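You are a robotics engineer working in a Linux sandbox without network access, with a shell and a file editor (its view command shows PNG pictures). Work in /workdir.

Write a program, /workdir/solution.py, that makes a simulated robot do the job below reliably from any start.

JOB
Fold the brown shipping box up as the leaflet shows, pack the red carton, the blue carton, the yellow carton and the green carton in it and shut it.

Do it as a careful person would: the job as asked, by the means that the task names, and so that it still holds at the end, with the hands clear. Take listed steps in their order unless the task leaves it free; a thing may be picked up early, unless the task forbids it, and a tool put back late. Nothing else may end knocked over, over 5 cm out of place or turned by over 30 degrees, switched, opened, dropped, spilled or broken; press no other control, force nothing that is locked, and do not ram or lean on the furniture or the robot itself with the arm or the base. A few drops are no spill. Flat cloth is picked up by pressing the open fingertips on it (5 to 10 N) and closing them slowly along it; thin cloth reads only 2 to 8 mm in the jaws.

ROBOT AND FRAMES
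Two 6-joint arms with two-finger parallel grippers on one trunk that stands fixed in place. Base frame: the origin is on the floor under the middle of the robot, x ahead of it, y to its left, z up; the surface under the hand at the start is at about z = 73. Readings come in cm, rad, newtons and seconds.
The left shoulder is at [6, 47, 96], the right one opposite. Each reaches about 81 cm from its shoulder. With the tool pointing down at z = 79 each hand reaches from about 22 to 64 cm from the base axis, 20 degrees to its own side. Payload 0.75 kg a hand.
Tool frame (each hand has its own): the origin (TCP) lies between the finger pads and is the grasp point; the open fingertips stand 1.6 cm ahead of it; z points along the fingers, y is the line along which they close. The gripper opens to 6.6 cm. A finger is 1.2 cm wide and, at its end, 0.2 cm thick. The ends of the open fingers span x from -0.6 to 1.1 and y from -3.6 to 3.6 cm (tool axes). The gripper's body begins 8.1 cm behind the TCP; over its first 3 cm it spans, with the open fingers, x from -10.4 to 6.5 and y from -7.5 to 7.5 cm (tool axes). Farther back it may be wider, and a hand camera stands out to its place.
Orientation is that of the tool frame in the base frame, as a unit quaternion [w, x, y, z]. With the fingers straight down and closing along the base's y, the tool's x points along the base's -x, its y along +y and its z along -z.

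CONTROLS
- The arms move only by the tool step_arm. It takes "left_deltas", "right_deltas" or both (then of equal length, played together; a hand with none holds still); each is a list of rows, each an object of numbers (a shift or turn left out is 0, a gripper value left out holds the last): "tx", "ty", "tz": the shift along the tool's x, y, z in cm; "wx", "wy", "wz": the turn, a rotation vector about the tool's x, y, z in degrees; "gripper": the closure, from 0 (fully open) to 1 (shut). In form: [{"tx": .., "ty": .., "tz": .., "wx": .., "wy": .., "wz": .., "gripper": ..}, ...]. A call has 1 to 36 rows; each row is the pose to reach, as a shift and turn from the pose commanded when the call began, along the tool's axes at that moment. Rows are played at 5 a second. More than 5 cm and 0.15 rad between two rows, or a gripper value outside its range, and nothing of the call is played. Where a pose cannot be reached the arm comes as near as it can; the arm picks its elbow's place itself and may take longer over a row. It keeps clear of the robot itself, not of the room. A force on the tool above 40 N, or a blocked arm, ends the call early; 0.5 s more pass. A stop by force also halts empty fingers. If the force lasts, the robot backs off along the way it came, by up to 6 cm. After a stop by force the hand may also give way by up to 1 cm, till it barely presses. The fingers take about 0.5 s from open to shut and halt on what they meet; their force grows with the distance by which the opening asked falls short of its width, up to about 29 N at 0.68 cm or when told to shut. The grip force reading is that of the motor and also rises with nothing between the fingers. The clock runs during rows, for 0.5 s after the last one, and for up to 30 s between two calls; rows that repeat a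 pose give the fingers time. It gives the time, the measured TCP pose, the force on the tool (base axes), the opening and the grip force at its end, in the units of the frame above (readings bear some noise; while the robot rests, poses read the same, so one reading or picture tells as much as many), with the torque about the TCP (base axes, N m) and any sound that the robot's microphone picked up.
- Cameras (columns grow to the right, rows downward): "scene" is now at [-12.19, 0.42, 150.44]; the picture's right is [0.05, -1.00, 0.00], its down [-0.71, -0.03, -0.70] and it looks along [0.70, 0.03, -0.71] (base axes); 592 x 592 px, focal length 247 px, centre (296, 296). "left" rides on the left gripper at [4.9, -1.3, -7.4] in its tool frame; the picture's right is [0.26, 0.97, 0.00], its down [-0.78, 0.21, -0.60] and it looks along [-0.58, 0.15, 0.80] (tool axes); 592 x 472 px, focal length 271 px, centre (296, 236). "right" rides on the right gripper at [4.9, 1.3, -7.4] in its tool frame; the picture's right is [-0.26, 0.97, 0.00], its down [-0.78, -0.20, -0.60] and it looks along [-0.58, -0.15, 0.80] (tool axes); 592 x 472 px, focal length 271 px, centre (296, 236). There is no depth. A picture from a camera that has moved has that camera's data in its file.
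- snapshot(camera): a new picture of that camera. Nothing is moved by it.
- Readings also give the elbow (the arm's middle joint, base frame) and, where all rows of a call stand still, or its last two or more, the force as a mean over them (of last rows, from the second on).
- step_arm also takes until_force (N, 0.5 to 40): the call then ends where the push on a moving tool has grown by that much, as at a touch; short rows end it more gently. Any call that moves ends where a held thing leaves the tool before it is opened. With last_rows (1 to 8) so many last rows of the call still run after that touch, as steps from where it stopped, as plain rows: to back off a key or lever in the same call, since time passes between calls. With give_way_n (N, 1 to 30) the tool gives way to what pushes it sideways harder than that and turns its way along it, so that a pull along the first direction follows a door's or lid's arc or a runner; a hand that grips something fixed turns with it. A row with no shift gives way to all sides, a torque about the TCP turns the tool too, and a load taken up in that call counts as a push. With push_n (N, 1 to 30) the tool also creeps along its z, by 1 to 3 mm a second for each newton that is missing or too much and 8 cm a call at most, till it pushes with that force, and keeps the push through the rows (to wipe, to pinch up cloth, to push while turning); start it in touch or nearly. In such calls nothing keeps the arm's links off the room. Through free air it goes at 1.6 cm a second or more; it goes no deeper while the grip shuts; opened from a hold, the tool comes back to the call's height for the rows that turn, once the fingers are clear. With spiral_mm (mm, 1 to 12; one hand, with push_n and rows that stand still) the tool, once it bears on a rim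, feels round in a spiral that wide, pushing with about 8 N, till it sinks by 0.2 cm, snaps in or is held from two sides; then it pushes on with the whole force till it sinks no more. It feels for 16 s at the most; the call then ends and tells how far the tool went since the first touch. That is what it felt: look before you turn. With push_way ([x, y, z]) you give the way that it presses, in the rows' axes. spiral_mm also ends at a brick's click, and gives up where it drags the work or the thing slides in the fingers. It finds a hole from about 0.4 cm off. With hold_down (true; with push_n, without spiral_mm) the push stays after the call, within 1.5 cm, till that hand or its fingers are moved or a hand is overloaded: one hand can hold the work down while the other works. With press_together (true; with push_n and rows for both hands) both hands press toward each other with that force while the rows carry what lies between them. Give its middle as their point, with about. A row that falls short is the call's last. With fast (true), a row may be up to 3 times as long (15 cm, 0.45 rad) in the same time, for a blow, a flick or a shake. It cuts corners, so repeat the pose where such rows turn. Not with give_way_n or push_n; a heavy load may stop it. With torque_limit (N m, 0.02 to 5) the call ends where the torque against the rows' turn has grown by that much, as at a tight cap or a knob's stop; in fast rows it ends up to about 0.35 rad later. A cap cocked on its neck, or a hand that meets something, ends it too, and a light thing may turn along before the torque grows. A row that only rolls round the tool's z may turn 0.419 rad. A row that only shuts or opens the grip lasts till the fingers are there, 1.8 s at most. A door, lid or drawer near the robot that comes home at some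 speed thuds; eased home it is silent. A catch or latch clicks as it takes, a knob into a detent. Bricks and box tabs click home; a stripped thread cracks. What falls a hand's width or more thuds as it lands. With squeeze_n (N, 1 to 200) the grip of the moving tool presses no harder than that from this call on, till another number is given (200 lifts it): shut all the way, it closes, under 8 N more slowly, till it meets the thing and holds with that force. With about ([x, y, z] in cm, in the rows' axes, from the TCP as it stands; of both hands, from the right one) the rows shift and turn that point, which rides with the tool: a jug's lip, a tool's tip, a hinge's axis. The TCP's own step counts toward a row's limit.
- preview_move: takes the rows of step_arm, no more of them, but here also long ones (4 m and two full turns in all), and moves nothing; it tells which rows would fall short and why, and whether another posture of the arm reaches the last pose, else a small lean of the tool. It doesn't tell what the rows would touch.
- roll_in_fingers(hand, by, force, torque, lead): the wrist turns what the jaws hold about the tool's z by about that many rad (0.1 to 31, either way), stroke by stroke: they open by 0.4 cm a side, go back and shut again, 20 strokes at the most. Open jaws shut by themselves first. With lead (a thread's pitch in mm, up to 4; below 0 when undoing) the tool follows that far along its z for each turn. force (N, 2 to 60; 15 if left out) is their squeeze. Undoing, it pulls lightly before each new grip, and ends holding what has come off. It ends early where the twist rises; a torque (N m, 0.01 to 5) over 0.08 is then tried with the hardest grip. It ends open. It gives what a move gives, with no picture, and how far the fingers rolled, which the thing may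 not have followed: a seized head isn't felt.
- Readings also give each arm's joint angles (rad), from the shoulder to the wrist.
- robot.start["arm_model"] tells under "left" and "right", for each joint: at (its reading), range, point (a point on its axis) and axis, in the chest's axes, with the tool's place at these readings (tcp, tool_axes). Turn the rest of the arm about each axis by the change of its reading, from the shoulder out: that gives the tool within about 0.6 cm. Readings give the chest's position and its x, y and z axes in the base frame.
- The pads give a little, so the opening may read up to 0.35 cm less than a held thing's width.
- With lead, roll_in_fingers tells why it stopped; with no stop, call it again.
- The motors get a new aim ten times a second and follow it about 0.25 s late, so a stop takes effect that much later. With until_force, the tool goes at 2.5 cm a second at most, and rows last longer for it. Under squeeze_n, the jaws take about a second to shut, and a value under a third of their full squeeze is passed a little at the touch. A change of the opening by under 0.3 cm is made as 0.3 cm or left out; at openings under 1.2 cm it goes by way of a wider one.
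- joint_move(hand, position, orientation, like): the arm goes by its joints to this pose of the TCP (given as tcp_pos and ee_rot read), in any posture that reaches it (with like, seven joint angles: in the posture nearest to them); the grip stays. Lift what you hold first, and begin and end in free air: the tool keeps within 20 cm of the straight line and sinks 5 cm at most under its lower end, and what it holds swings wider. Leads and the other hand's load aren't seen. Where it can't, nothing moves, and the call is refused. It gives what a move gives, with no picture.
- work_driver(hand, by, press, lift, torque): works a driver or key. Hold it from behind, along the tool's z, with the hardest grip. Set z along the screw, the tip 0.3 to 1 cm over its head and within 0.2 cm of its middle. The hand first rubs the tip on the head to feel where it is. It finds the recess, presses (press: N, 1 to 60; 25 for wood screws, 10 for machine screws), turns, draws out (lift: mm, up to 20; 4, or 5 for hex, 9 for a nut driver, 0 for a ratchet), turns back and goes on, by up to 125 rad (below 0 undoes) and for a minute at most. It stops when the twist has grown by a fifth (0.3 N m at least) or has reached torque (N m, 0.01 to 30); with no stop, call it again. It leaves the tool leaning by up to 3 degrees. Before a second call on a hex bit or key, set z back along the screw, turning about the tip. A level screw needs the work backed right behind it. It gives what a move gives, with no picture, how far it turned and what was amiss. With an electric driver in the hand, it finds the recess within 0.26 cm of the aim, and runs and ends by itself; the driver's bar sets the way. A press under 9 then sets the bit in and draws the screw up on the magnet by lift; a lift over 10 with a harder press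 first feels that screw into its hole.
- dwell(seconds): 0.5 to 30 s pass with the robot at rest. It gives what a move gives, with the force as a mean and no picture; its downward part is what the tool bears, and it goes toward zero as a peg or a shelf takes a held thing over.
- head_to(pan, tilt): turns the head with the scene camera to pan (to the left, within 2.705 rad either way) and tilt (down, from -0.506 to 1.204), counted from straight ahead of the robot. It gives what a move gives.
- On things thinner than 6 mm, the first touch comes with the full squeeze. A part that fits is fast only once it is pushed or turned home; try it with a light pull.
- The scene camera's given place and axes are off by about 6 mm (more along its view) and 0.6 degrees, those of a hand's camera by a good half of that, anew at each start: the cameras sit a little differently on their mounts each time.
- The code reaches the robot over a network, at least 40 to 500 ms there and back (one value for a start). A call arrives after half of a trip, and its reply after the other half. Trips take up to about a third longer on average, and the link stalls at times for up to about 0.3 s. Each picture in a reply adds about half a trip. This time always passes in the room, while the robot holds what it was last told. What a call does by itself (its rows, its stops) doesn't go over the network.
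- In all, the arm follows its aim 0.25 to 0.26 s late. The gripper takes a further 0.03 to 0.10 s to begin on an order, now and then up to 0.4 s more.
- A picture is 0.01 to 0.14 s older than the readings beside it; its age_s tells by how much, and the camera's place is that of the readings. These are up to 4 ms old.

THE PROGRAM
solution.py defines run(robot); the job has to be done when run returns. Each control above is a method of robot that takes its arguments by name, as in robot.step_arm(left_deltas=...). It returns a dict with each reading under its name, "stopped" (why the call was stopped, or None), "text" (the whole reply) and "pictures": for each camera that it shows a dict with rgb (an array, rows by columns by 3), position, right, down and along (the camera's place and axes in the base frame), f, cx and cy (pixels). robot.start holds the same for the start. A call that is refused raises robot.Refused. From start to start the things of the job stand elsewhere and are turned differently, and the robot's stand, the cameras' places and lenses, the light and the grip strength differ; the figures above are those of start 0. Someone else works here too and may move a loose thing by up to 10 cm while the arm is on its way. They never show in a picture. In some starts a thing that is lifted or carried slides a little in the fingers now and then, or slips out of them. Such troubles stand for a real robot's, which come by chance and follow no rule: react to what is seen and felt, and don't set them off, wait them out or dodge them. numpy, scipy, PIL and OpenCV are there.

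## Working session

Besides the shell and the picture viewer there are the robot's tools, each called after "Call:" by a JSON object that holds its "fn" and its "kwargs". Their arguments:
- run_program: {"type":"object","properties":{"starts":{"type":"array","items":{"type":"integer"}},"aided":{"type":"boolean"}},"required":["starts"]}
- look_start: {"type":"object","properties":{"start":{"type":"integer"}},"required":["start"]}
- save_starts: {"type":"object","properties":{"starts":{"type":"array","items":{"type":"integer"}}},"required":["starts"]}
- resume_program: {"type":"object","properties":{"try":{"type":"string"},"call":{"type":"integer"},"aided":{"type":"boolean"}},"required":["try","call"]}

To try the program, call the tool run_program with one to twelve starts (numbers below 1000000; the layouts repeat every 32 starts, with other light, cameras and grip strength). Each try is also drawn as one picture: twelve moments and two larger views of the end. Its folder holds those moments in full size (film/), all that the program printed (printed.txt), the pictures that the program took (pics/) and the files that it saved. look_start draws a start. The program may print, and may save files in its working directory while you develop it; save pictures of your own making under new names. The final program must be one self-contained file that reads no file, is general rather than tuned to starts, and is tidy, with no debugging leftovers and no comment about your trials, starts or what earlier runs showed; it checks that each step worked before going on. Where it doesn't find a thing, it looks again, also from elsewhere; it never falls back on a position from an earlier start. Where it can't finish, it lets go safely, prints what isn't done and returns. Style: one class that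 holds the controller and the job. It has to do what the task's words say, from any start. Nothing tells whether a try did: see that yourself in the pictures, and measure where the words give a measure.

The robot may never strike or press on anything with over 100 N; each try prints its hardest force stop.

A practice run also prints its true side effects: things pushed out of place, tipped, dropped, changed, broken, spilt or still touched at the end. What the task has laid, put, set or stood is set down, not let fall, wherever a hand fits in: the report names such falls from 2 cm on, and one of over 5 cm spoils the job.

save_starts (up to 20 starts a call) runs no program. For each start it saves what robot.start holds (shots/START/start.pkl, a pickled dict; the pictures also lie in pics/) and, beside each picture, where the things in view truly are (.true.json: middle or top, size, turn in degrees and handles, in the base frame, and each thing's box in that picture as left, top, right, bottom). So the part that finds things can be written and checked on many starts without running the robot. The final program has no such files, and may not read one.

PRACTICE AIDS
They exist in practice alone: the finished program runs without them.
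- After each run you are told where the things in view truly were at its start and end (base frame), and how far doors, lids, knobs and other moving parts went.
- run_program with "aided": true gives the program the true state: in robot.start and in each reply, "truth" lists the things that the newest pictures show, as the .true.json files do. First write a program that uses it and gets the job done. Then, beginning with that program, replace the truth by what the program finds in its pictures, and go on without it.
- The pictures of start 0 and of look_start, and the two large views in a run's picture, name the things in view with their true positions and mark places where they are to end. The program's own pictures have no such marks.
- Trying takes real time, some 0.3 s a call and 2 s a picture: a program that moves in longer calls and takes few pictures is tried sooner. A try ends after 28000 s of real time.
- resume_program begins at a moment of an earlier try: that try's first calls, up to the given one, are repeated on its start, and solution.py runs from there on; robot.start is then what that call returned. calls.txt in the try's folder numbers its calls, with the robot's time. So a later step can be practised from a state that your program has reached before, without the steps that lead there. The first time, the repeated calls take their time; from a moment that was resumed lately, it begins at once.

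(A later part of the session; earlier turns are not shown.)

```bash
cd /workdir; sed -n 620,1190p final.py
```

```text
        """The pieces of card as (panel, corners) in the base frame, and the twist by which each unknown moves them."""
        origin, axes = self.box_frame(state[PLACE])
        frames = panel_frames({name: state[k] for name, k in ANGLE.items()})
        twists = np.zeros((len(state), 6))
        twists[PLACE] = [0, 0, 0, 1, 0, 0], [0, 0, 0, 0, self.mirror, 0], twist(np.radians(self.mirror) * Z, origin)
        for name, k in ANGLE.items():
            panel, (rotation, shift) = PANELS[name], frames[name]
            twists[k] = twist(np.radians(self.mirror) * axes @ rotation @ np.cross(panel.out, Z),
                              origin + axes @ (rotation @ [*panel.hinge, CARD / 2] + shift))
        return [(name, origin + (prism(piece, CARD) @ frames[name][0].T + frames[name][1]) @ axes.T)
                for name, panel in PANELS.items() for piece in panel.pieces], twists

    @staticmethod
    def cover(solids, project, shape):
        mask = np.zeros(shape, np.uint8)
        for _, corners in solids:
            cv2.fillConvexPoly(mask, cv2.convexHull((project(corners) * 16).astype(np.int32)), 1, shift=4)
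        return mask

    def box_outline(self, shot, view, state):
        """Points on the box's silhouette, their tangents, and the twists and signs by which the unknowns move them."""
        solids, twists = self.solids(state)
        points, tangents, signs = [], [], []
        for name, corners in solids:
            sign = np.zeros(len(state))
            sign[:PLACE.start], sign[PLACE], sign[[ANGLE[crease] for crease in lineage(name)]] = -1, 1, 1
            ring = corners[cv2.convexHull(view.project(corners).astype(np.float32), returnPoints=False)[:, 0]]
            for start, end in zip(ring, np.roll(ring, -1, 0)):
                length = np.linalg.norm(end - start)
                for along in np.arange(0.3, length - 0.2, 0.4):
                    points.append(start + (end - start) * along / length)
                    tangents.append((end - start) / length)
                    signs.append(sign)
        points, tangents, signs = np.array(points), np.array(tangents), np.array(signs)
        pixels, normals = self.normals(view, points, tangents)
        mask = self.cover(solids, view.project, shot.card.shape)
        free = ~self.sample(mask, pixels, normals, np.array([2, 3.5, 5])).any(1)
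        free &= ((points - view.place) @ view.axes[:, 2] > 4) & (abs(pixels - shot.centre) < shot.centre - 3).all(1)
        return points[free], tangents[free], twists + view.twists, signs[free]

    def finger_outline(self, shot, view, state):
        tip, tool = self.forward(shot.name, shot.joints + state[OFFSET[shot.name]])[:2]
        points, tangents = [], []
        for side in (1, -1):
            corners = tip + ((FINGER_OUTLINE + shot.gap / 2 * Y) * [1, side, 1]) @ tool.T
            for start, end in zip(corners, corners[1:]):
                points.extend(start + share * (end - start) for share in np.linspace(0.15, 0.85, 10))
                tangents.extend([unit(end - start) * -side] * 10)
        signs = np.zeros((len(points), len(state)))
        signs[:, MOUNT[shot.name]] = -1
        return np.array(points), np.array(tangents), view.twists, signs

    @staticmethod
    def normals(view, points, tangents):
        pixels = view.project(points)
        ahead = view.project(points + 0.01 * tangents) - pixels
        return pixels, ahead[:, ::-1] * [1, -1] / (np.linalg.norm(ahead, axis=1)[:, None] + 1e-9)

    @staticmethod
    def sample(image, pixels, normals, steps):
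        grid = (pixels[:, None] + steps[:, None] * normals[:, None]).astype(np.float32)
        return cv2.remap(image, grid[..., 0], grid[..., 1], cv2.INTER_LINEAR)

    def edges(self, image, is_edge, pixels, normals, reach):
        """How far along each normal, within reach, the image steps down; NaN where it does not."""
        steps = np.arange(-np.ceil(reach.max()) - 4, reach.max() + 5, 0.5)
        line = self.sample(image, pixels, normals, steps)
        drop, steps = line[:, 4:-8] - line[:, 8:-4], steps[6:-6]
        merit = drop * is_edge(line[:, :-12], line[:, 12:]) * np.maximum(0, 1 - (steps / (reach[:, None] + 0.5)) ** 4)
        best, rows = np.clip(merit.argmax(1), 1, len(steps) - 2), np.arange(len(line))
        before, peak, after = (drop[rows, best + k] for k in (-1, 0, 1))
        fine = np.clip((before - after) / np.minimum(before - 2 * peak + after, -1e-6) / 4, -0.5, 0.5)
        return np.where(merit.max(1) > 0, steps[best] + fine, np.nan)

    def conflict(self, shot, pixels, normals, over_table):
        """At how many points of an outline the picture shows no card at all, or the same card on both sides."""
        card, rgb = (self.sample(image, pixels, normals, np.array([-4, 4])) for image in (shot.card, shot.rgb))
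        alike = abs(rgb[:, 0] - rgb[:, 1]).max(1) < 0.15 * rgb[:, 0, 0]
        return int(((card.max(1) < -0.6) | (card.min(1) > 0.6) & alike & over_table).sum())

    def match(self, shot, state, outline, image, is_edge, reaches):
        """An iterated Kalman update that draws an outline onto the image's edges, starting from a guess."""
        prior = np.linalg.inv(self.spread)
        fit = SimpleNamespace(state=state, spread=self.spread, support=0, conflict=0)
        for limit in reaches:
            view = self.view(shot, fit.state)
            points, tangents, twists, signs = outline(shot, view, fit.state)
            if len(points) < 5:
                break
            pixels, normals = self.normals(view, points, tangents)
            scale = shot.f / ((points - view.place) @ view.axes[:, 2])
            slope = np.c_[normals, -(normals * (pixels - shot.centre)).sum(1) / shot.f] @ view.axes.T * scale[:, None]
            jacobian = np.hstack([np.cross(points, slope), slope]) @ twists.T * signs
            doubt = np.sqrt((jacobian @ self.spread * jacobian).sum(1))
            reach = np.minimum(limit * scale, 4 * doubt) + 1.5
            offsets = self.edges(image, is_edge, pixels, normals, reach)
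            found = ~np.isnan(offsets)
            jacobian, offsets, noise = jacobian[found], offsets[found], (0.2 + reach / 6)[found]
            step = np.zeros(len(state))
            for wide in (3, 2, 1, 1):
                weight = 1 / (1 + ((offsets - jacobian @ step) / (wide * noise)) ** 2) / (3 * noise) ** 2
                fit.spread = np.linalg.inv(prior + jacobian.T @ (jacobian * weight[:, None]))
                step = fit.spread @ (jacobian.T @ (weight * offsets) - prior @ (fit.state - self.state))
            fit.state = fit.state + step
            fit.support = int((abs(offsets - jacobian @ step) < 1.5 * noise).sum())
            fit.conflict = self.conflict(shot, pixels, normals, is_over_table(ground(view.place, points)))
        return fit

    def accept(self, fit):
        self.state, self.spread = fit.state, (fit.spread + fit.spread.T) / 2
        self.state[JITTER], self.spread[JITTER], self.spread[:, JITTER] = 0, 0, 0
        self.loosen(JITTER, FIRST_DOUBT[JITTER])

    def loosen(self, where, doubt):
        added = np.zeros(len(self.state))
        added[where] = np.square(doubt)
        self.spread += np.diag(added)

    def expect(self, name, angle, doubt=6):
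        """Sets what a crease's angle should be after it was worked on."""
        self.state[ANGLE[name]], self.spread[ANGLE[name]], self.spread[:, ANGLE[name]] = angle, 0, 0
        self.loosen(ANGLE[name], doubt)

    def match_fingers(self, shot):
        """Finds how a hand's camera sits on its mount from where it sees the fingertips."""
        fit = self.match(shot, self.state.copy(), self.finger_outline, -shot.rgb.mean(2),
                         lambda inside, outside: (inside > 0.6 * outside) & (inside > -110) & (inside > outside + 20),
                         (0.9, 0.6, 0.35, 0.2, 0.1, 0.05, 0.02))
        if fit.support >= 30:
            self.accept(fit)

    def match_box(self, shot, state):
        return self.match(shot, state, self.box_outline, shot.card,
                          lambda inside, outside: (inside > 0.4) & (outside < -0.4), (2.5, 1.6, 1, 0.6, 0.35, 0.2, 0.15))

    def search(self, shot, state, span, turns):
        """The place, within a span and these turns of a guess, where the box's silhouette covers the most card."""
        view, size = self.view(shot, state), 42
        centre = self.box_frame(state[PLACE])[0]
        steps = np.arange(-size - span, size + span + 1)
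        grid = centre + np.dstack([*np.meshgrid(steps, steps), np.zeros((len(steps),) * 2)])
        pixels = view.project(grid).astype(np.float32)
        seen = cv2.remap(np.sign(shot.card) * (abs(shot.card) > 0.5), pixels[..., 0], pixels[..., 1], cv2.INTER_LINEAR)

        def shadow(corners):
            return (ground(view.place, corners) - centre)[:, :2] + size

        results = []
        for degrees in turns:
            guess = state.copy()
            guess[PLACE] += 0, 0, degrees
            mask = self.cover(self.solids(guess)[0], shadow, (2 * size + 1,) * 2)
            pattern = 2.0 * mask - cv2.dilate(mask, np.ones((7, 7)))
            _, score, _, (x, y) = cv2.minMaxLoc(cv2.matchTemplate(seen, pattern.astype(np.float32), cv2.TM_CCORR))
            guess[PLACE] += x - span, self.mirror * (y - span), 0
            results.append((score, guess))
        return max(results, key=lambda result: result[0])

    def scan(self, shots, state, name):
        """The state with the angle of one crease at which the silhouette covers the most card."""
        views, results = [self.view(shot, state) for shot in shots], []
        for angle in [state[ANGLE[name]], *range(-36 if "ear" in name else 0, 112, 4)]:
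            guess = state.copy()
            guess[ANGLE[name]] = angle
            solids = self.solids(guess)[0]
            area = sum(shot.card[self.cover(solids, view.project, shot.card.shape) > 0].sum()
                       * ((view.place[2] - TABLE) / shot.f) ** 2 for shot, view in zip(shots, views))
            results.append((area - abs(angle - state[ANGLE[name]]) / 30, guess))
        return max(results, key=lambda result: result[0])[1]

    # Looking for the box

    def viewing(self, hand, eye, target, toward):
        """The pose with the hand's camera at eye, mounted toward a direction, and the target clear of the fingers."""
        (origin, axes), (place, mount) = self.box_frame(), self.mount[hand]
        tool = frame(axes @ np.subtract(target, eye), axes @ toward) @ frame(mount @ [0, -0.28, 1], X).T
        return self.to_box(Pose(origin + axes @ eye - tool @ place, tool))

    def take_view(self, hand, target, eye, towards=(-X, X)):
        """Brings the hand's camera as near to eye as it gets."""
        home = self.to_box(Pose(self.model[hand].points[0], np.eye(3))).tip - eye
        poses = [self.viewing(hand, eye + nearer * unit(home * [0.3, 1, 0]), target, toward)
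                 for nearer in (0, 5, 10, 15, 21) for toward in (*towards, -self.own_side(hand))]
        self.travel(hand, self.choose(hand, lambda pose: [pose], poses, 0.1))

    @staticmethod
    def is_sound(fit):
        return fit.support >= 35 and fit.conflict <= 3 + 0.15 * fit.support

    def match_creases(self, shot, state, creases):
        """Fits the box where these creases may have any angle."""
        spread = self.spread.copy()
        for name in creases:
            state = self.scan([shot], state, name)
            self.loosen(ANGLE[name], 3 + abs(state[ANGLE[name]] - self.angle(name)))
        fit, self.spread = self.match_box(shot, state), spread
        return fit

    def measure(self, shot, *creases, span=12):
        """Measures the box in a picture, with a search if it is not where expected; tells if it was found.

        A bend at the lid's crease looks much like one at the back wall's, so several are tried.
        """
        spread = self.spread.copy()
        bends = np.outer((0, 20, -20, 45, -45) if "lid" in creases else (0,), np.eye(len(spread))[ANGLE["lid"]])
        for searching in (False, True):
            state = self.state.copy()
            if searching:
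                self.loosen(PLACE, np.array([0.4, 0.4, 1.2]) * span)
                state = self.search(shot, state, span, np.arange(-3, 3.1, 1 / 3) * span)[1]
            fits = [self.match_creases(shot, guess, creases) for guess in state + bends if guess[ANGLE["lid"]] > -12]
            fit = max(fits, key=lambda fit: fit.support - 2 * fit.conflict)
            if self.is_sound(fit):
                self.accept(fit)
                return True
        self.spread = spread
        return False

    def observe(self, camera, *creases, span=12):
        return self.measure(self.snap(camera), *creases, span=span)

    def survey(self, hand, *creases, x=0, y=0):
        """Measures the box from above after it was touched, from elsewhere too if need be."""
        self.loosen(PLACE, (0.6, 0.6, 2))
        for name in set(CREASES) - set(self.locked):
            self.loosen(ANGLE[name], 1.8 if abs(self.angle(name)) > 5 else 0.3)
        eye = y * Y + 34 * Z + ("lid" in creases) * (12 * X + 6 * Y)
        for aside in (np.zeros(3), 7 * Y + 5 * Z, -7 * Y + 5 * Z):
            self.take_view(hand, x * X + y * Y, eye + aside)
            shot = self.snap(hand)
            if self.measure(shot, *creases):
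                for name in set(creases) & set(SIDE_WALLS):
                    self.gauge_wall(shot, name)
                return
            self.park(hand)
            self.observe("scene", *creases, span=16)
        raise RuntimeError("the box is not seen")

    def gauge_wall(self, shot, name):
        """A low side wall takes a second view, as its edge hardly moves in the first; a steep one may bend its ears."""
        if self.angle(name) > 70:
            self.measure(shot, *(ear for ear in CREASES if PANELS[ear].parent == name))
        elif self.angle(name) < 55:
            self.take_view(shot.name, 5 * PANELS[name].out, 16 * X + 30 * Z)
            shots = self.snap(shot.name), shot
            self.expect(name, self.scan(shots, self.state, name)[ANGLE[name]])
            for shot in shots:
                self.measure(shot)

    def approach(self, hand, way, options, enough=0.2, neighbour=None):
        """Chooses how to go about a way, travels to its first pose and checks from there that the box has stayed."""
        option = self.choose(hand, way, options, enough, neighbour)
        self.travel(hand, way(option)[0])
        for camera in (hand, "scene"):
            self.loosen(PLACE, (0.12, 0.12, 0.3))
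            fit = self.match_box(self.snap(camera), self.state.copy())
            if fit.conflict > 8 + 0.28 * fit.support:
                raise RuntimeError("the box is not where it was")
            self.accept(fit)
            if fit.support >= 20:
                break
        return option

    def find_blank(self, shot):
        """Finds the flat blank anywhere on the table, with its lid to either side."""
< truncated lines 266-283 >
... (4 * X, -10 * X + 9 * own + 28 * Z, X), (0 * X, 10 * X + 28 * Z, -X + own)):
            self.take_view(hand, middle + target, middle + eye, (toward,))
            shot = self.snap(hand)
            self.match_fingers(shot)
            fit = self.match_box(shot, self.search(shot, self.state, 8, range(-9, 10, 3))[1])
            if self.is_sound(fit):
                self.accept(fit)
                used += 1
        self.park(hand)
        return used

    def calibrate(self):
        """Learns the errors of both arms and all cameras from the flat blank, and again if it was moved meanwhile."""
        for hand in HANDS:
            self.park(hand)
        for _ in range(3):
            self.state, self.spread = np.zeros(len(FIRST_DOUBT)), np.diag(FIRST_DOUBT ** 2)
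            for hand in HANDS:
                self.match_fingers(self.develop(hand, self.robot.start["pictures"][hand]))
            before = self.snap("scene")
            if not self.find_blank(before) and not any(self.find_blank(self.snap(hand)) for hand in HANDS):
                raise RuntimeError("the flat box is not seen")
            if all(self.look_round(hand) >= 3 for hand in HANDS) and all(
                    self.is_sound(self.match_box(shot, self.state.copy())) for shot in (before, self.snap("scene"))):
                return
        raise RuntimeError("the views of the flat box do not agree")

    # Looking for the cartons

    @staticmethod
    def blobs(shot, name):
        """Outlines of the patches that have a carton's colour, taken more and less strictly, and with their glare."""
        (red, green, blue), level = shot.rgb.transpose(2, 0, 1), shot.rgb.max(2)
        colour, least = {"red": (np.minimum(red - green, red - 2 * green + blue), (12, 24, 39, 55, 60, 50)),
                         "blue": (blue - np.maximum(red, green), (7, 14, 22, 31, 36, 33)),
                         "yellow": (np.minimum(2 * green - red - blue, 0.6 * (red - blue)), (8, 16, 26, 37, 44, 46)),
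                         "green": (np.minimum(green - red, green - blue + 4), (12, 22, 30, 34, 31, 25))}[name]
        strength = colour / np.interp(level, (20, 60, 110, 165, 200, 240), least)
        glare = (shot.rgb.sum(2) > 660) & (shot.card > -0.3)
        kernel = np.ones((3, 3) if shot.name == "scene" else (7, 7))
        for mask in (*(strength > share for share in (1.2, 1, 0.85, 0.72)), (strength > 1) | glare):
            mask = cv2.morphologyEx(mask.astype(np.uint8), cv2.MORPH_CLOSE, kernel)
            for contour in cv2.findContours(mask, cv2.RETR_EXTERNAL, cv2.CHAIN_APPROX_NONE)[0]:
                x, y, columns, rows = cv2.boundingRect(contour)
                if len(contour) >= 12 and np.mean(strength[y:y + rows, x:x + columns] > 1) > 0.08:
                    yield cv2.convexHull((contour + np.array([[-0.4, 0], [0.4, 0], [0, -0.4], [0, 0.4]]))
                                         .reshape(-1, 2).astype(np.float32))

    def spot_carton(self, shot, name):
        """The best match of a carton in a picture, as (overlap, (x, y, yaw) in the base frame)."""
        view, (length, width, height) = self.view(shot, self.state), CARTONS[name]
        corners = prism(whole([(length / 2, -width / 2), (length / 2, width / 2)]), height)
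        best = 0, None
        for blob in self.blobs(shot, name):
            ray = view.axes @ [*((blob.min(0) + blob.max(0))[0] / 2 - shot.centre) / shot.f, 1]
            x, y, _ = view.place + ray * (TABLE + height / 2 - view.place[2]) / min(ray[2], -0.01)

            def mismatch(place, blob=blob):
                outline = cv2.convexHull(view.project(corners @ about(Z, 20 * place[2]).T + [*place[:2], TABLE])
                                         .astype(np.float32))
                shared = cv2.intersectConvexConvex(outline, blob)[0]
                return 1 - shared / (cv2.contourArea(outline) + cv2.contourArea(blob) - shared)

            if not (15 < x < 78 and abs(y) < 68):
                continue
            guess = min((np.array([x, y, yaw / 20]) for yaw in range(0, 180, 15)), key=mismatch)
            if mismatch(guess) < 0.6:
                result = minimize(mismatch, guess, method="Nelder-Mead", options=dict(
                    initial_simplex=guess + 0.4 * np.eye(4, 3), xatol=0.02, fatol=0.002))
                if 1 - result.fun > best[0]:
                    best = 1 - result.fun, result.x * [1, 1, 20]
        return best

    def note_cartons(self, shot, names, least=0.72):
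        """Notes the places of those cartons that a picture shows, and gives their names."""
        matches = {name: self.spot_carton(shot, name) for name in names}
        seen = {name: place for name, (overlap, place) in matches.items() if overlap > least}
        self.cartons.update(seen)
        return set(seen)

    def find_cartons(self, names):
        missing = set(names) - self.note_cartons(self.snap("scene"), names)
        for x, y in ((42, 34), (56, 28), (32, 42), (40, 12), (56, 44)):
            for hand in HANDS:
                if missing and hand not in self.holding:
                    target = self.to_box(Pose(np.array([x, y if hand == "left" else -y, TABLE]), np.eye(3))).tip
                    self.take_view(hand, target, target + 34 * Z + (x - 40) / 2 * X, (X, -X))
                    missing -= self.note_cartons(self.snap(hand), missing, 0.66)
                    self.park(hand)
        if missing:
            raise RuntimeError(f"the {missing.pop()} carton is not seen")

    # Steps that are checked and repeated

    def until(self, aim, done, step, *creases, tries=4):
        """Repeats a step until its aim is seen to be reached; after trouble, lets go and looks again first."""
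        upset = False
        for tries_left in range(tries, -1, -1):
            try:
                if upset:
                    self.recover(*creases)
                upset = False
                if done():
                    return
                if tries_left:
                    step()
            except RuntimeError as trouble:
                print(f"{aim}: {trouble}")
                upset = True
        raise RuntimeError(f"{aim} did not succeed")

    def recover(self, *creases):
        self.let_go(*HANDS)
        self.observe("scene", span=16)
        self.survey(self.fore, *creases, y=4)
        self.park(self.fore)

    def release(self, hand):
        """Takes the load off a hand, opens it and draws it back."""
        pose = pressed(self.aimed(hand), 0)
        self.holding.pop(hand, None)
        if pose.tip[2] < 7 or pose.gap < 4:
            unloaded, pose = pose, pose._replace(gap=max(4, pose.gap))
            self.go(hand, unloaded, pose, pose, squeeze_n=200)
            ways = [[pose, moved(pose, 6 * unit(Z - share * pose.tool[:, 2]))] for share in (1, 0, 5)]
            self.go(hand, max(ways, key=lambda way: min(0, self.room(hand, way)))[1])

    def let_go(self, *hands):
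        for hand in hands:
            self.release(hand)
        for hand in hands:
            self.park(hand)

    # Holding and moving the box

    def hold_down(self, hand, y, gap):
        """Presses the box onto the table with two spaced fingertips."""
        def way(style):
            pose = posed(np.array([0, y, CARD]), -Z, self.own_side(hand), style, gap)
            return [moved(pose, 8 * Z), moved(pose, 0.3 * Z), pose, pressed(pose, 20)]

        if self.holding.get(hand) != y:
            self.let_go(*HANDS)
            self.go(hand, *way(self.approach(hand, way, styles(38, 44, 30, 22, flips=(1,)), 0.12)), step=1.2)
            self.holding[hand] = y

    def grip_wall(self, hand, point, side, leans, further):
        """Takes a standing wall by its faces, in a way that leaves room for what further(grip) then does."""
        def way(style):
            pose = posed(point + 2 * Z, -Z, side, style, 4)
            return [moved(pose, 6 * Z), pose, *further(pose)]

        hover, pose = way(self.approach(hand, way, styles(*leans), 0.14))[:2]
        self.go(hand, hover, pose)
        self.go(hand, pose._replace(gap=0))

    def grip_near_wall(self, y, further):
        """The jaws come in off centre: a push from outside slides the box, one from inside would unfold the wall."""
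        self.grip_wall(self.rear, np.array([HALF_LENGTH - 0.3, y, CARD / 2]), Y, WALL_LEANS, further)

    def hold_front(self, spot):
        """Has the fore hand hold the box down by its rolled front wall, at this spot."""
        if self.holding.get(self.fore) != "front":
            self.let_go(*HANDS)
            self.grip_wall(self.fore, -7.8 * Y, X, (0, 10, -10, 20), lambda grip: [self.carried(grip, spot)])
            self.go(self.fore, pressed(self.aimed(self.fore), 12))
            self.holding[self.fore] = "front"
        if not self.is_at(spot):
            self.slide(self.fore, spot)

    def is_at(self, spot, slack=0.9):
        x, y, yaw = self.state[PLACE] - spot
        return np.hypot(x, y) < slack and abs(yaw) < 3 * slack

    def carried(self, pose, spot):
        return self.to_box(self.to_base(pose, spot))

    def slide(self, hand, spot):
        """Moves the box, which the hand grips, over the table."""
        start = self.aimed(hand)
        goal = self.carried(start, spot)
        self.go(hand, pressed(start, 0), moved(pressed(goal, 0), 0.1 * Z), goal, step=1, swing=0.04)
        self.state[PLACE] = spot
        self.loosen(PLACE, (0.4, 0.4, 1.5))

    def drag(self, spot):
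        """Moves the flat blank with the fingertips of both hands; they slip, so they go farther than it has to."""
        def way(hand, option):
            point, lean = option
            start = posed(np.array([*point, CARD]), -Z, self.own_side(hand), (lean, 1), 1.5)
            end = self.carried(start, self.state[PLACE] + gain * (spot - self.state[PLACE]))
            return [moved(start, 6 * Z), moved(start, 0.5 * Z), start, pressed(start, 15),
                    pressed(end, 15), end, moved(end, 5 * Z)]

        ends = [Pose(y * Y, np.eye(3)) for y in (-9, 20)]
        gain = min(1.35, 12 / max(np.linalg.norm(self.carried(end, spot).tip - end.tip) for end in ends))
        options = {hand: [((x, y), lean) for lean in (12, 28) for y in ys for x in (0, 6, -6)]
                   for hand, ys in ((self.fore, (-9, -15)), (self.rear, (20, 26, 13)))}
        chosen = {hand: self.approach(hand, partial(way, hand), options[hand], 0.1) for hand in options}
        ways = {hand: way(hand, option) for hand, option in chosen.items()}
        self.move({hand: poses[:4] for hand, poses in ways.items()}, step=1.2)
        self.move({hand: poses[4:] for hand, poses in ways.items()}, step=0.8)
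        self.state[PLACE] += gain / 1.35 * (spot - self.state[PLACE])
        self.loosen(PLACE, (2, 2, 6))
        self.let_go(*HANDS)
        self.observe("scene")

    def carry(self, spot):
        self.grip_near_wall(3, lambda grip: [self.carried(grip, spot), moved(self.carried(grip, spot), 6 * Z)])
        self.slide(self.rear, spot)
        self.let_go(self.rear)

    def bring(self, spot, slack=0.9):
        """Moves the box to a spot, by whatever it offers to hold on to."""
        def step():
            self.let_go(*HANDS)
            if self.locked:
                self.hold_front(spot)
                self.let_go(self.fore)
            elif self.angle("near wall") > 65:
                self.carry(spot)
            else:
                self.drag(spot)
            self.survey(self.fore, y=4)

        self.until("moving the box", lambda: self.is_at(spot, slack), step, tries=7)

    # The side walls

    @staticmethod
    def bite_path(length, start, top, most):
        """How the jaws fold a panel while the inner fingertip pins the card.

        Gives that fingertip's distance from the crease, and (panel's angle, jaws' tilt, gap) along the
        way. The outer pad first sticks to the panel's edge, then lets it slide as the jaws close.
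        """
        c, s = cos_sin(start)
        pin, stuck_at = min(5.2, 5.9 - length * c - CARD / 2 * s), length * s - 0.25

        def jaws(angle):
            c, s = cos_sin(angle)
            edge = np.array([length * c + CARD / 2 * s + pin, length * s - CARD / 2 * (c + 1)])
            stuck = bearing(*edge) - np.degrees(np.arcsin(min(1, stuck_at / np.linalg.norm(edge))))
            tilt = min(most, max(stuck, angle - 75))
            ct, st = cos_sin(tilt)
            gap = (edge @ [ct + 0.07 * st, st - 0.07 * ct] if angle - tilt < 86
                   else (CARD / 2 * (1 + c) + pin * s) / (s * ct - c * st))
            return tilt, gap, stuck

        end = start
        while end < top and (jaws(end + 1)[2] < most or end - most > 47):
            end += 1
        return pin, [(angle, *jaws(angle)[:2]) for angle in np.linspace(start, end, 9)]

    def bite(self, hand, name, along, length, top, helper=None):
        """Folds a panel on the table further between the jaws; a helper lifts one that is still flat."""
        panel, start = PANELS[name], 12 if helper else self.angle(name)
        hinge = np.array([*panel.hinge, 0]) + along * Y

        def inner(option, pin, tilt, gap, *forces, up=0):
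            return jaw(hinge, panel.out, self.own_side(hand), (option[0], 1), -pin, CARD + up, tilt, gap, *forces,
                       finger=-1)

        def way(option):
            pin, path = self.bite_path(length, start, top, option[1])
            return [inner(option, pin, path[0][1], min(JAW, path[0][2] + 1.3), up=8),
                    *(inner(option, pin + 0.6 * (tilt > 9), tilt, gap) for _, tilt, gap in path[::4])]

        leans = (30, 35, 24) if helper else (12, 6, 24, 35, 0)
        option = self.approach(hand, way, [(lean, most) for most in (42, 32) for lean in leans],
                               neighbour=helper and helper.pose)
        pin, path = self.bite_path(length, start, top, option[1])
        at, (_, tilt, gap) = partial(inner, option), path[0]
        wide = min(JAW, gap + 1.3)
        self.go(hand, at(pin, tilt, wide, up=length * cos_sin(start)[1] + 1), at(pin, tilt, wide, up=0.6), step=1.2)
        if helper:
            leaving = helper.lift()
            hinge = hinge - 0.3 * panel.out
        self.go(hand, at(pin, tilt, wide, up=0.2), at(pin, tilt, wide, 16), step=0.5)
        poses = [at(pin, tilt, gap, np.interp(angle, (120, 145), (16, 24)), 4,
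                    np.interp(angle, (50, 90, 125, 145), (0.9, 0.3, 0.3, 0.6))) for angle, tilt, gap in path]
        self.go(hand, *poses[:1] * 3, squeeze_n=9)
        if helper:
            self.go(self.other(hand), *leaving, step=1, squeeze_n=9)
        easy, (angle, tilt, gap) = sum(angle < 125 for angle, _, _ in path), path[-1]
        self.go(hand, *(pose for pose in poses[1:easy] for _ in range(2)), swing=0.025, squeeze_n=9)
        self.expect(name, 0.58 * angle - 3)
        self.go(hand, *(pose for pose in poses[easy:] + poses[-1:] for _ in range(3)), poses[-1]._replace(push=-10 * Z),
                swing=0.025, squeeze_n=20)
```

```bash
cd /workdir; sed -n 1190,1480p final.py
```

```text
                swing=0.025, squeeze_n=20)
        self.go(hand, *(at(pin, tilt, min(JAW, gap + more), 8) for more in (0.3, 0.9, 1.8, 3)),
                at(pin, tilt - 5, JAW, 2), at(pin - 0.3, tilt / 2, JAW, up=0.5), at(pin - 0.8, 0, JAW, up=2),
                at(pin - 0.8, 0, JAW, up=7), step=0.6, squeeze_n=200)

    def pinch(self, hand, at, tilt):
        """Lifts the edge of a flat side wall a little, and gives the way to let go of it.

        The inner fingertip pins the box's floor; at the given tilt the outer one just clears the table.
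        """
        def inner(*rest, up=0):
            return at(-pin, CARD + up, *rest, finger=-1)

        pin = JAW - WALL - 0.6
        self.go(hand, inner(tilt + 3, JAW, up=2), inner(tilt + 3, JAW, up=0.3), step=1.2, squeeze_n=200)
        self.go(hand, inner(tilt + 3, JAW, 10), inner(tilt, JAW, 18), inner(tilt, JAW, 18), step=0.5)
        self.go(hand, *[inner(tilt, JAW - 0.6, 18, 4, 0.9)] * 6, squeeze_n=9)
        across = [(WALL * c + CARD / 2 * s + pin, WALL * s - 0.22) for c, s in map(cos_sin, (4, 8, 12.5))]
        self.go(hand, *(inner(bearing(*line), np.hypot(*line), 18, 4, 0.9) for line in across), swing=0.012, squeeze_n=9)
        tilt, gap = bearing(*across[-1]), self.width(hand)
        if self.reading[hand + "_finger_force"] < 3:
            raise RuntimeError("the wall's edge slipped")
        return [inner(tilt, gap + 0.4, 4), inner(tilt, JAW, up=0.5), inner(0, JAW, up=3), inner(0, JAW, up=8)]

    def start_near_wall(self, tilts):
        """The rear hand pinches the flat near wall up far enough for the fore hand to bite it."""
        def at(style, *rest, **more):
            return jaw(np.array([HALF_LENGTH, 5.8, 0]), X, Y, style, *rest, **more)

        def way(style):
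            return [at(style, WALL + 0.6, 8, 2, JAW), at(style, WALL + 0.6, 0, -3, JAW), at(style, WALL - 1, 1, 10, JAW)]

        self.bring(FLAT_SPOT, 1.3)
        self.park(self.fore)
        at = partial(at, self.approach(self.rear, way, styles(30, 35, 40, flips=(1,)), 0.14))
        helper = SimpleNamespace(pose=at(WALL, 0, 0, JAW), lift=partial(self.pinch, self.rear, at, next(tilts)))
        self.bite(self.fore, "near wall", -5.8, WALL, 140, helper)
        self.park(self.rear)

    def start_far_wall(self):
        """The fore hand holds the far wall flat while the rear hand tips the box's floor up."""
        def heaved(grip, angle):
            wrist = swung(grip, grip.tip - 2 * Z, -Y, 0.6 * angle)
            return moved(wrist, swung(moved(grip, -2 * Z), pivot, -Y, angle).tip - grip.tip + 2 * Z)

        def way(style):
            pose = posed(pivot - 2.2 * X + 0.2 * Z, -Z, -Y, style, 0)
            return [moved(pose, 8 * Z), moved(pose, 0.5 * Z), pose, pressed(pose, 18)]

        pivot = np.array([-HALF_LENGTH, -4, 0.1])
        self.bring(WALL_SPOT)
        self.park(self.fore)
        self.grip_near_wall(5, lambda grip: [heaved(grip, 27), heaved(grip, 54)])
        hold = way(self.approach(self.fore, way, styles(25, 15, 35, flips=(1,))))
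        self.go(self.fore, *hold, step=1.2)
        grip = self.aimed(self.rear)
        self.go(self.rear, *(heaved(grip, angle) for angle in (*range(6, 55, 6), 54, 54, 45, 36, 27)), step=0.8)
        self.expect("far wall", 22)
        self.move({self.fore: [hold[2], moved(hold[2], 4 * Z), hold[0]],
                   self.rear: [heaved(grip, angle) for angle in (25, 12, 0)]}, step=1)
        self.let_go(self.rear)

    def ease_wall(self, name):
        """Bends a side wall that leans inward back, as its ears would catch on the floor."""
        hand, out = self.rear if name == "near wall" else self.fore, PANELS[name].out
        hinge, side = HALF_LENGTH * out + CARD / 2 * Z, self.own_side(hand)
        self.grip_wall(hand, hinge - 0.4 * out + 3 * side, side, WALL_LEANS, lambda grip: [])
        self.go(hand, *[swung(self.aimed(hand), hinge - 0.4 * out, np.cross(Z, out), 4)] * 2, swing=0.02)
        self.expect(name, 88)
        self.let_go(hand)

    def raise_side_wall(self, name, spot, start):
        def step():
            if self.angle(name) < 11:
                start()
            else:
                self.bring(spot, 2.5)
                self.park(self.rear)
                if self.angle(name) > 90:
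                    self.ease_wall(name)
                else:
                    self.bite(self.fore, name, -5, WALL, 140 if self.angle(name) < 60 else 154)
            self.survey(self.fore, name, x=PANELS[name].hinge[0] / 3)

        self.until(f"raising the {name}", lambda: 84.5 < self.angle(name) < 91.5, step, name, tries=10)

    # The ears

    def twist_ear(self, name):
        """Takes an ear by its faces from above and turns it well past square, as it springs back."""
        wall, outward = PANELS[PANELS[name].parent].out, PANELS[name].out
        hand = self.fore if "front" in name else self.rear

        def at(style, angle, gap=0, up=0, place=None):
            (c, s), (ca, sa), (cp, sp) = cos_sin(87), cos_sin(angle), cos_sin(angle if place is None else place)
            rising, inward = wall * c + Z * s, Z * c - wall * s
            point = HALF_LENGTH * wall + 7.8 * outward + (0.15 + up) * Z + 2.4 * rising + 4.4 * (outward * cp + inward * sp)
            return posed(point, -rising, outward * ca + inward * sa, style, gap)

        def way(style):
            place = self.angle(name)
            start = max(place, -5)
            return [at(style, start, 4, 5, place), at(style, start, 4, 0, place), at(style, start, 2, 0, place),
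                    *(at(style, angle) for angle in (*np.linspace(start, 154, 12), 154, 154, 138, 122, 106, 90)),
                    at(style, 90, 3), at(style, 90, 3, 5)]

        self.bring(WALL_SPOT if hand == self.fore else EAR_SPOT)
        self.hold_down(self.other(hand), -11.5 * outward[1], 6)
        poses = way(self.approach(hand, way, styles(0, -10, 10)))
        self.go(hand, *poses[:2])
        self.go(hand, *poses[2:4], step=0.6)
        self.expect(name, 86, 2)
        self.go(hand, *poses[4:-6])
        self.wait(5)
        self.go(hand, *poses[-6:-1])
        self.go(hand, poses[-1])
        self.survey(hand, name)

    # The front wall

    def fork_up(self, hand, hinge, length, pivot, rise, sag, top, rest):
        """Swings the free end of the blank up and back with open jaws.

        The other hand, which grips the box, first tips it about a pivot so that the end rises off the table.
        """
        holder, out = self.other(hand), np.sign(hinge[1]) * Y
        tilt = np.degrees(rise / (abs(hinge[1] - pivot) + length))
        lift, lowest = rise - length * cos_sin(tilt)[1], np.degrees(np.arcsin(rise / length))

        def at(style, angle, up=0, away=0):
            (c, s), (ct, st) = cos_sin(angle), cos_sin(max(48, angle))
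            return jaw(hinge, out, X, style, length * c - 2.6 * ct + away, up + length * s - 2.6 * st, -42, 4.6)

        def way(style):
            return [at(style, tilt, lift + 3, 3.5), at(style, tilt, lift - sag, 3.5),
                    *(at(style, angle) for angle in np.linspace(lowest, top, 5))]

        def tipped(share):
            return swung(grip, pivot * Y, np.cross(out, Z), share * tilt)

        at = partial(at, self.approach(hand, way, styles(0, 15, -15)))
        grip, back = pressed(self.aimed(holder), 0), np.linspace(1, 0, 5)
        self.move({holder: [grip, tipped(1)], hand: [at(tilt, lift + 3, 3.5), at(tilt, lift - sag, 3.5)]},
                  step=0.8, swing=0.03)
        self.go(hand, at(tilt, lift - sag), step=0.8)
        self.move({holder: [*map(tipped, back), pressed(grip, 14)],
                   hand: [at(np.degrees(np.arcsin((rise - share * lift) / length)), share * lift) for share in back]},
                  step=0.6)
        self.go(hand, *map(at, (*np.linspace(lowest, top, 14), top)), step=1.3)
        self.wait(2)
        self.go(hand, *map(at, np.linspace(top, rest, 8)), step=1.3)
        self.go(hand, at(rest, 0.5, 1.5), at(rest, 4, 5), step=1.2)

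    def crease_front(self):
        self.bring(FRONT_SPOT)
        self.let_go(*HANDS)
        self.grip_near_wall(3, lambda grip: [swung(grip, 32.2 * Y, -X, 5)])
        self.expect("front", 0, 0.5)
        self.fork_up(self.fore, np.array([3, -HALF_WIDTH, CARD / 2]), 10, 32.2, 4.5, 1.3, 92, 56)
        self.expect("front", 45)
        self.let_go(self.rear)
        self.survey(self.fore, "front", y=-4)

    def roll_front(self):
        """Stands the front wall up and rolls its inner half over the ears between the jaws.

        The inner finger raises a wall that is still straight, the outer one a wall that has sprung open again.
        """
        hand, at = self.fore, partial(jaw, np.array([0, -HALF_WIDTH, CARD / 2]), -Y, X)

        def rolling(style, dip, tilt):
            (c, s), (ct, st) = cos_sin(dip), cos_sin(min(90, dip + 90))
            x, z = 0.7 * st + 3.1 * c + CARD / 2 * s, 4.8 + 0.7 * ct - 3.1 * s + CARD / 2 * c
            gap = 5.9 if dip < 0 else (x + np.interp(dip, (0, 25, 45), (0.85, 0.45, 0.25))) / cos_sin(tilt)[0]
            return at(style, -x, z, tilt, gap, np.interp(dip, (-90, -30, 25), (0, 6, 9)),
                      np.interp(dip, (-30, 25), (4, 0)), finger=-1)

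        def way(style):
            stations = (-90, -42), (-60, -42), (-30, -38), (0, -30), (25, -20), (45, -12), (65, -4)
            angles = [cos_sin(angle) for angle in np.linspace(max(31, self.angle("front") - 12), 84, 4)]
            if self.angle("inner") < 30:
                poses = [at(style, 8.5 * c + 0.3, 8.5 * s, -42, 5.9, finger=-1) for c, s in angles]
            else:
                poses, stations = [at(style, 3.4 * c - 0.1, 3.4 * s, -42, JAW) for c, s in angles], stations[4:]
            return [moved(poses[0], -2 * Y + 2 * Z), moved(poses[0], -2 * Y), *poses,
                    *(rolling(style, *station) for station in stations)]

        def clamp(tilt, gap):
            return at(style, 0.15, 1.65, tilt, gap, squeeze=JAW)

        self.bring(FRONT_SPOT, 1.5)
        self.hold_down(self.rear, 3, 2)
        style = self.approach(hand, lambda style: way(style)[:-2], styles(0, 15))
        poses = way(style)
        self.go(hand, *poses[:6], step=1)
        self.expect_front(52, 51, 63)
        self.clicks = 0
        self.go(hand, *poses[6:], step=0.4)
        self.go(hand, at(style, 0.15, 1.65, 4, 2.4), step=0.4)
        self.go(hand, clamp(4, 2), clamp(4, 2))
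        if self.width(hand) > 1.3:
            self.go(hand, *(clamp(*pair) for pair in ((-2, 1.8), (-8, 1.5), (-14, 1.3), (-7, 1.1))), swing=0.04)
        self.go(hand, clamp(0, 1), clamp(0, 1), swing=0.04)
        if self.width(hand) < 0.55:
            self.expect_front(50, 0, 0)
            raise RuntimeError("the inner wall is not between the jaws")
        self.expect_front(90, 80, 100)
        self.let_go(self.rear)

    def expect_front(self, *angles):
        for name, angle in zip(("front", "top", "inner"), angles):
            self.expect(name, angle, 1)

    def seat_tabs(self):
        """Slides the jaws down the rolled wall, which draws its tabs into the slots so that it stays rolled."""
        grip = pressed(self.aimed(self.fore), 0)
        self.go(self.fore, grip._replace(gap=1.6))
        self.go(self.fore, grip)
        self.go(self.fore, grip, grip, *[pressed(moved(grip, -0.9 * Z), 16)] * 3, step=0.5, squeeze_n=12)
        self.release(self.fore)

    def press_front(self):
        """Pushes the inner wall's tabs home."""
        def way(style):
            pose = posed(np.array([0, -7.7, 5.15]), -Z, -Y, style, 5)
            return [moved(pose, 5 * Z), moved(pose, 0.5 * Z), *[pressed(pose, 27)] * 3, pose, moved(pose, 4 * Z)]

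        self.go(self.fore, *way(self.approach(self.fore, way, styles(0, 15))), step=0.8)

    def close_front(self):
        def step():
            if self.angle("front") < 30:
                return self.crease_front()
            if self.angle("front") > 80:
                self.hold_front(self.state[PLACE].copy())
            else:
                if self.angle("top") > 60:
                    self.expect_front(self.angle("front"), 51, 63)
                self.roll_front()
            self.seat_tabs()
            self.press_front()
            self.expect_front(90, 88, 92)
            self.survey(self.fore, "front")

        self.until("rolling the front wall", lambda: self.angle("front") > 82 and self.clicks, step, "front", tries=7)
        self.locked = (*SIDE_WALLS, *EARS, "front", "top", "inner")
        for name in self.locked:
            self.expect(name, 89.5, 0.4)

    # The lid's wings and flap

    def by_faces(self, name, along, style, angle, gap=0, aside=0, away=0, **changed):
        """Jaws astride a panel of the lid that stands at an angle, their tips close to its crease."""
        panel = PANELS[name]
        rotation, shift = panel_frames(self.angles(**changed))["lid"]
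        axis, (c, s) = abs(np.cross(panel.out, Z)), cos_sin(angle)
        rising, inward = panel.out * c + Z * s, Z * c - panel.out * s
        point = [*panel.hinge, CARD / 2] + along * axis + (0.4 if gap > 4 else 0.6) * rising - (gap / 2 - aside) * inward
        pose = posed(shift + rotation @ point, -rotation @ rising, rotation @ axis, style, gap)
        return moved(pose, -away * pose.tool[:, 2])

    def slope(self):
        """The angle between the lid and the table."""
        return self.angle("back") + self.angle("lid")

    def survey_lid(self, *creases):
        self.survey(self.rear, "back", "lid", *creases, y=15)

    def lift_lid(self):
        """Creases the back wall, so that the lid stays off the table."""
        self.hold_front(LID_SPOT)
        self.survey_lid()
        self.fork_up(self.rear, np.array([0, HALF_WIDTH, CARD / 2]), 24.05, -8.3, 6, 2, 90, 25)
        self.expect("back", 26)
        self.survey_lid()

    def fold_in_air(self, name):
        """Folds a wing or the flap of the raised lid by its faces."""
        def wing(style):
            at, start = partial(self.by_faces, name, 2.5, style), self.angle(name) + 40
            return [at(start, 4.6, 0.3, 5), at(start, 4.6, 0.3), *map(at, np.linspace(start, 133, 6)), at(133), at(108),
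                    at(85), at(85, 2.5, 1.2), at(85, 2.5, 1.2, 6)]

        def flap(style):
            at, start = partial(self.by_faces, name, 0, style), self.angle(name) + 42
            return [at(start, 4.6, 0.3, 5), at(start, 4.6, 0.3), at(start),
                    *(at(*rest, back=slope, lid=0) for slope, *rest in (
                        (8, 70), (3, 100), *[(2, 141)] * 4, (15, 110), (28, 68), (28, 68, 3, 1.5), (28, 68, 3, 1.5, 6)))]

        if self.slope() < 16:
            self.lift_lid()
```

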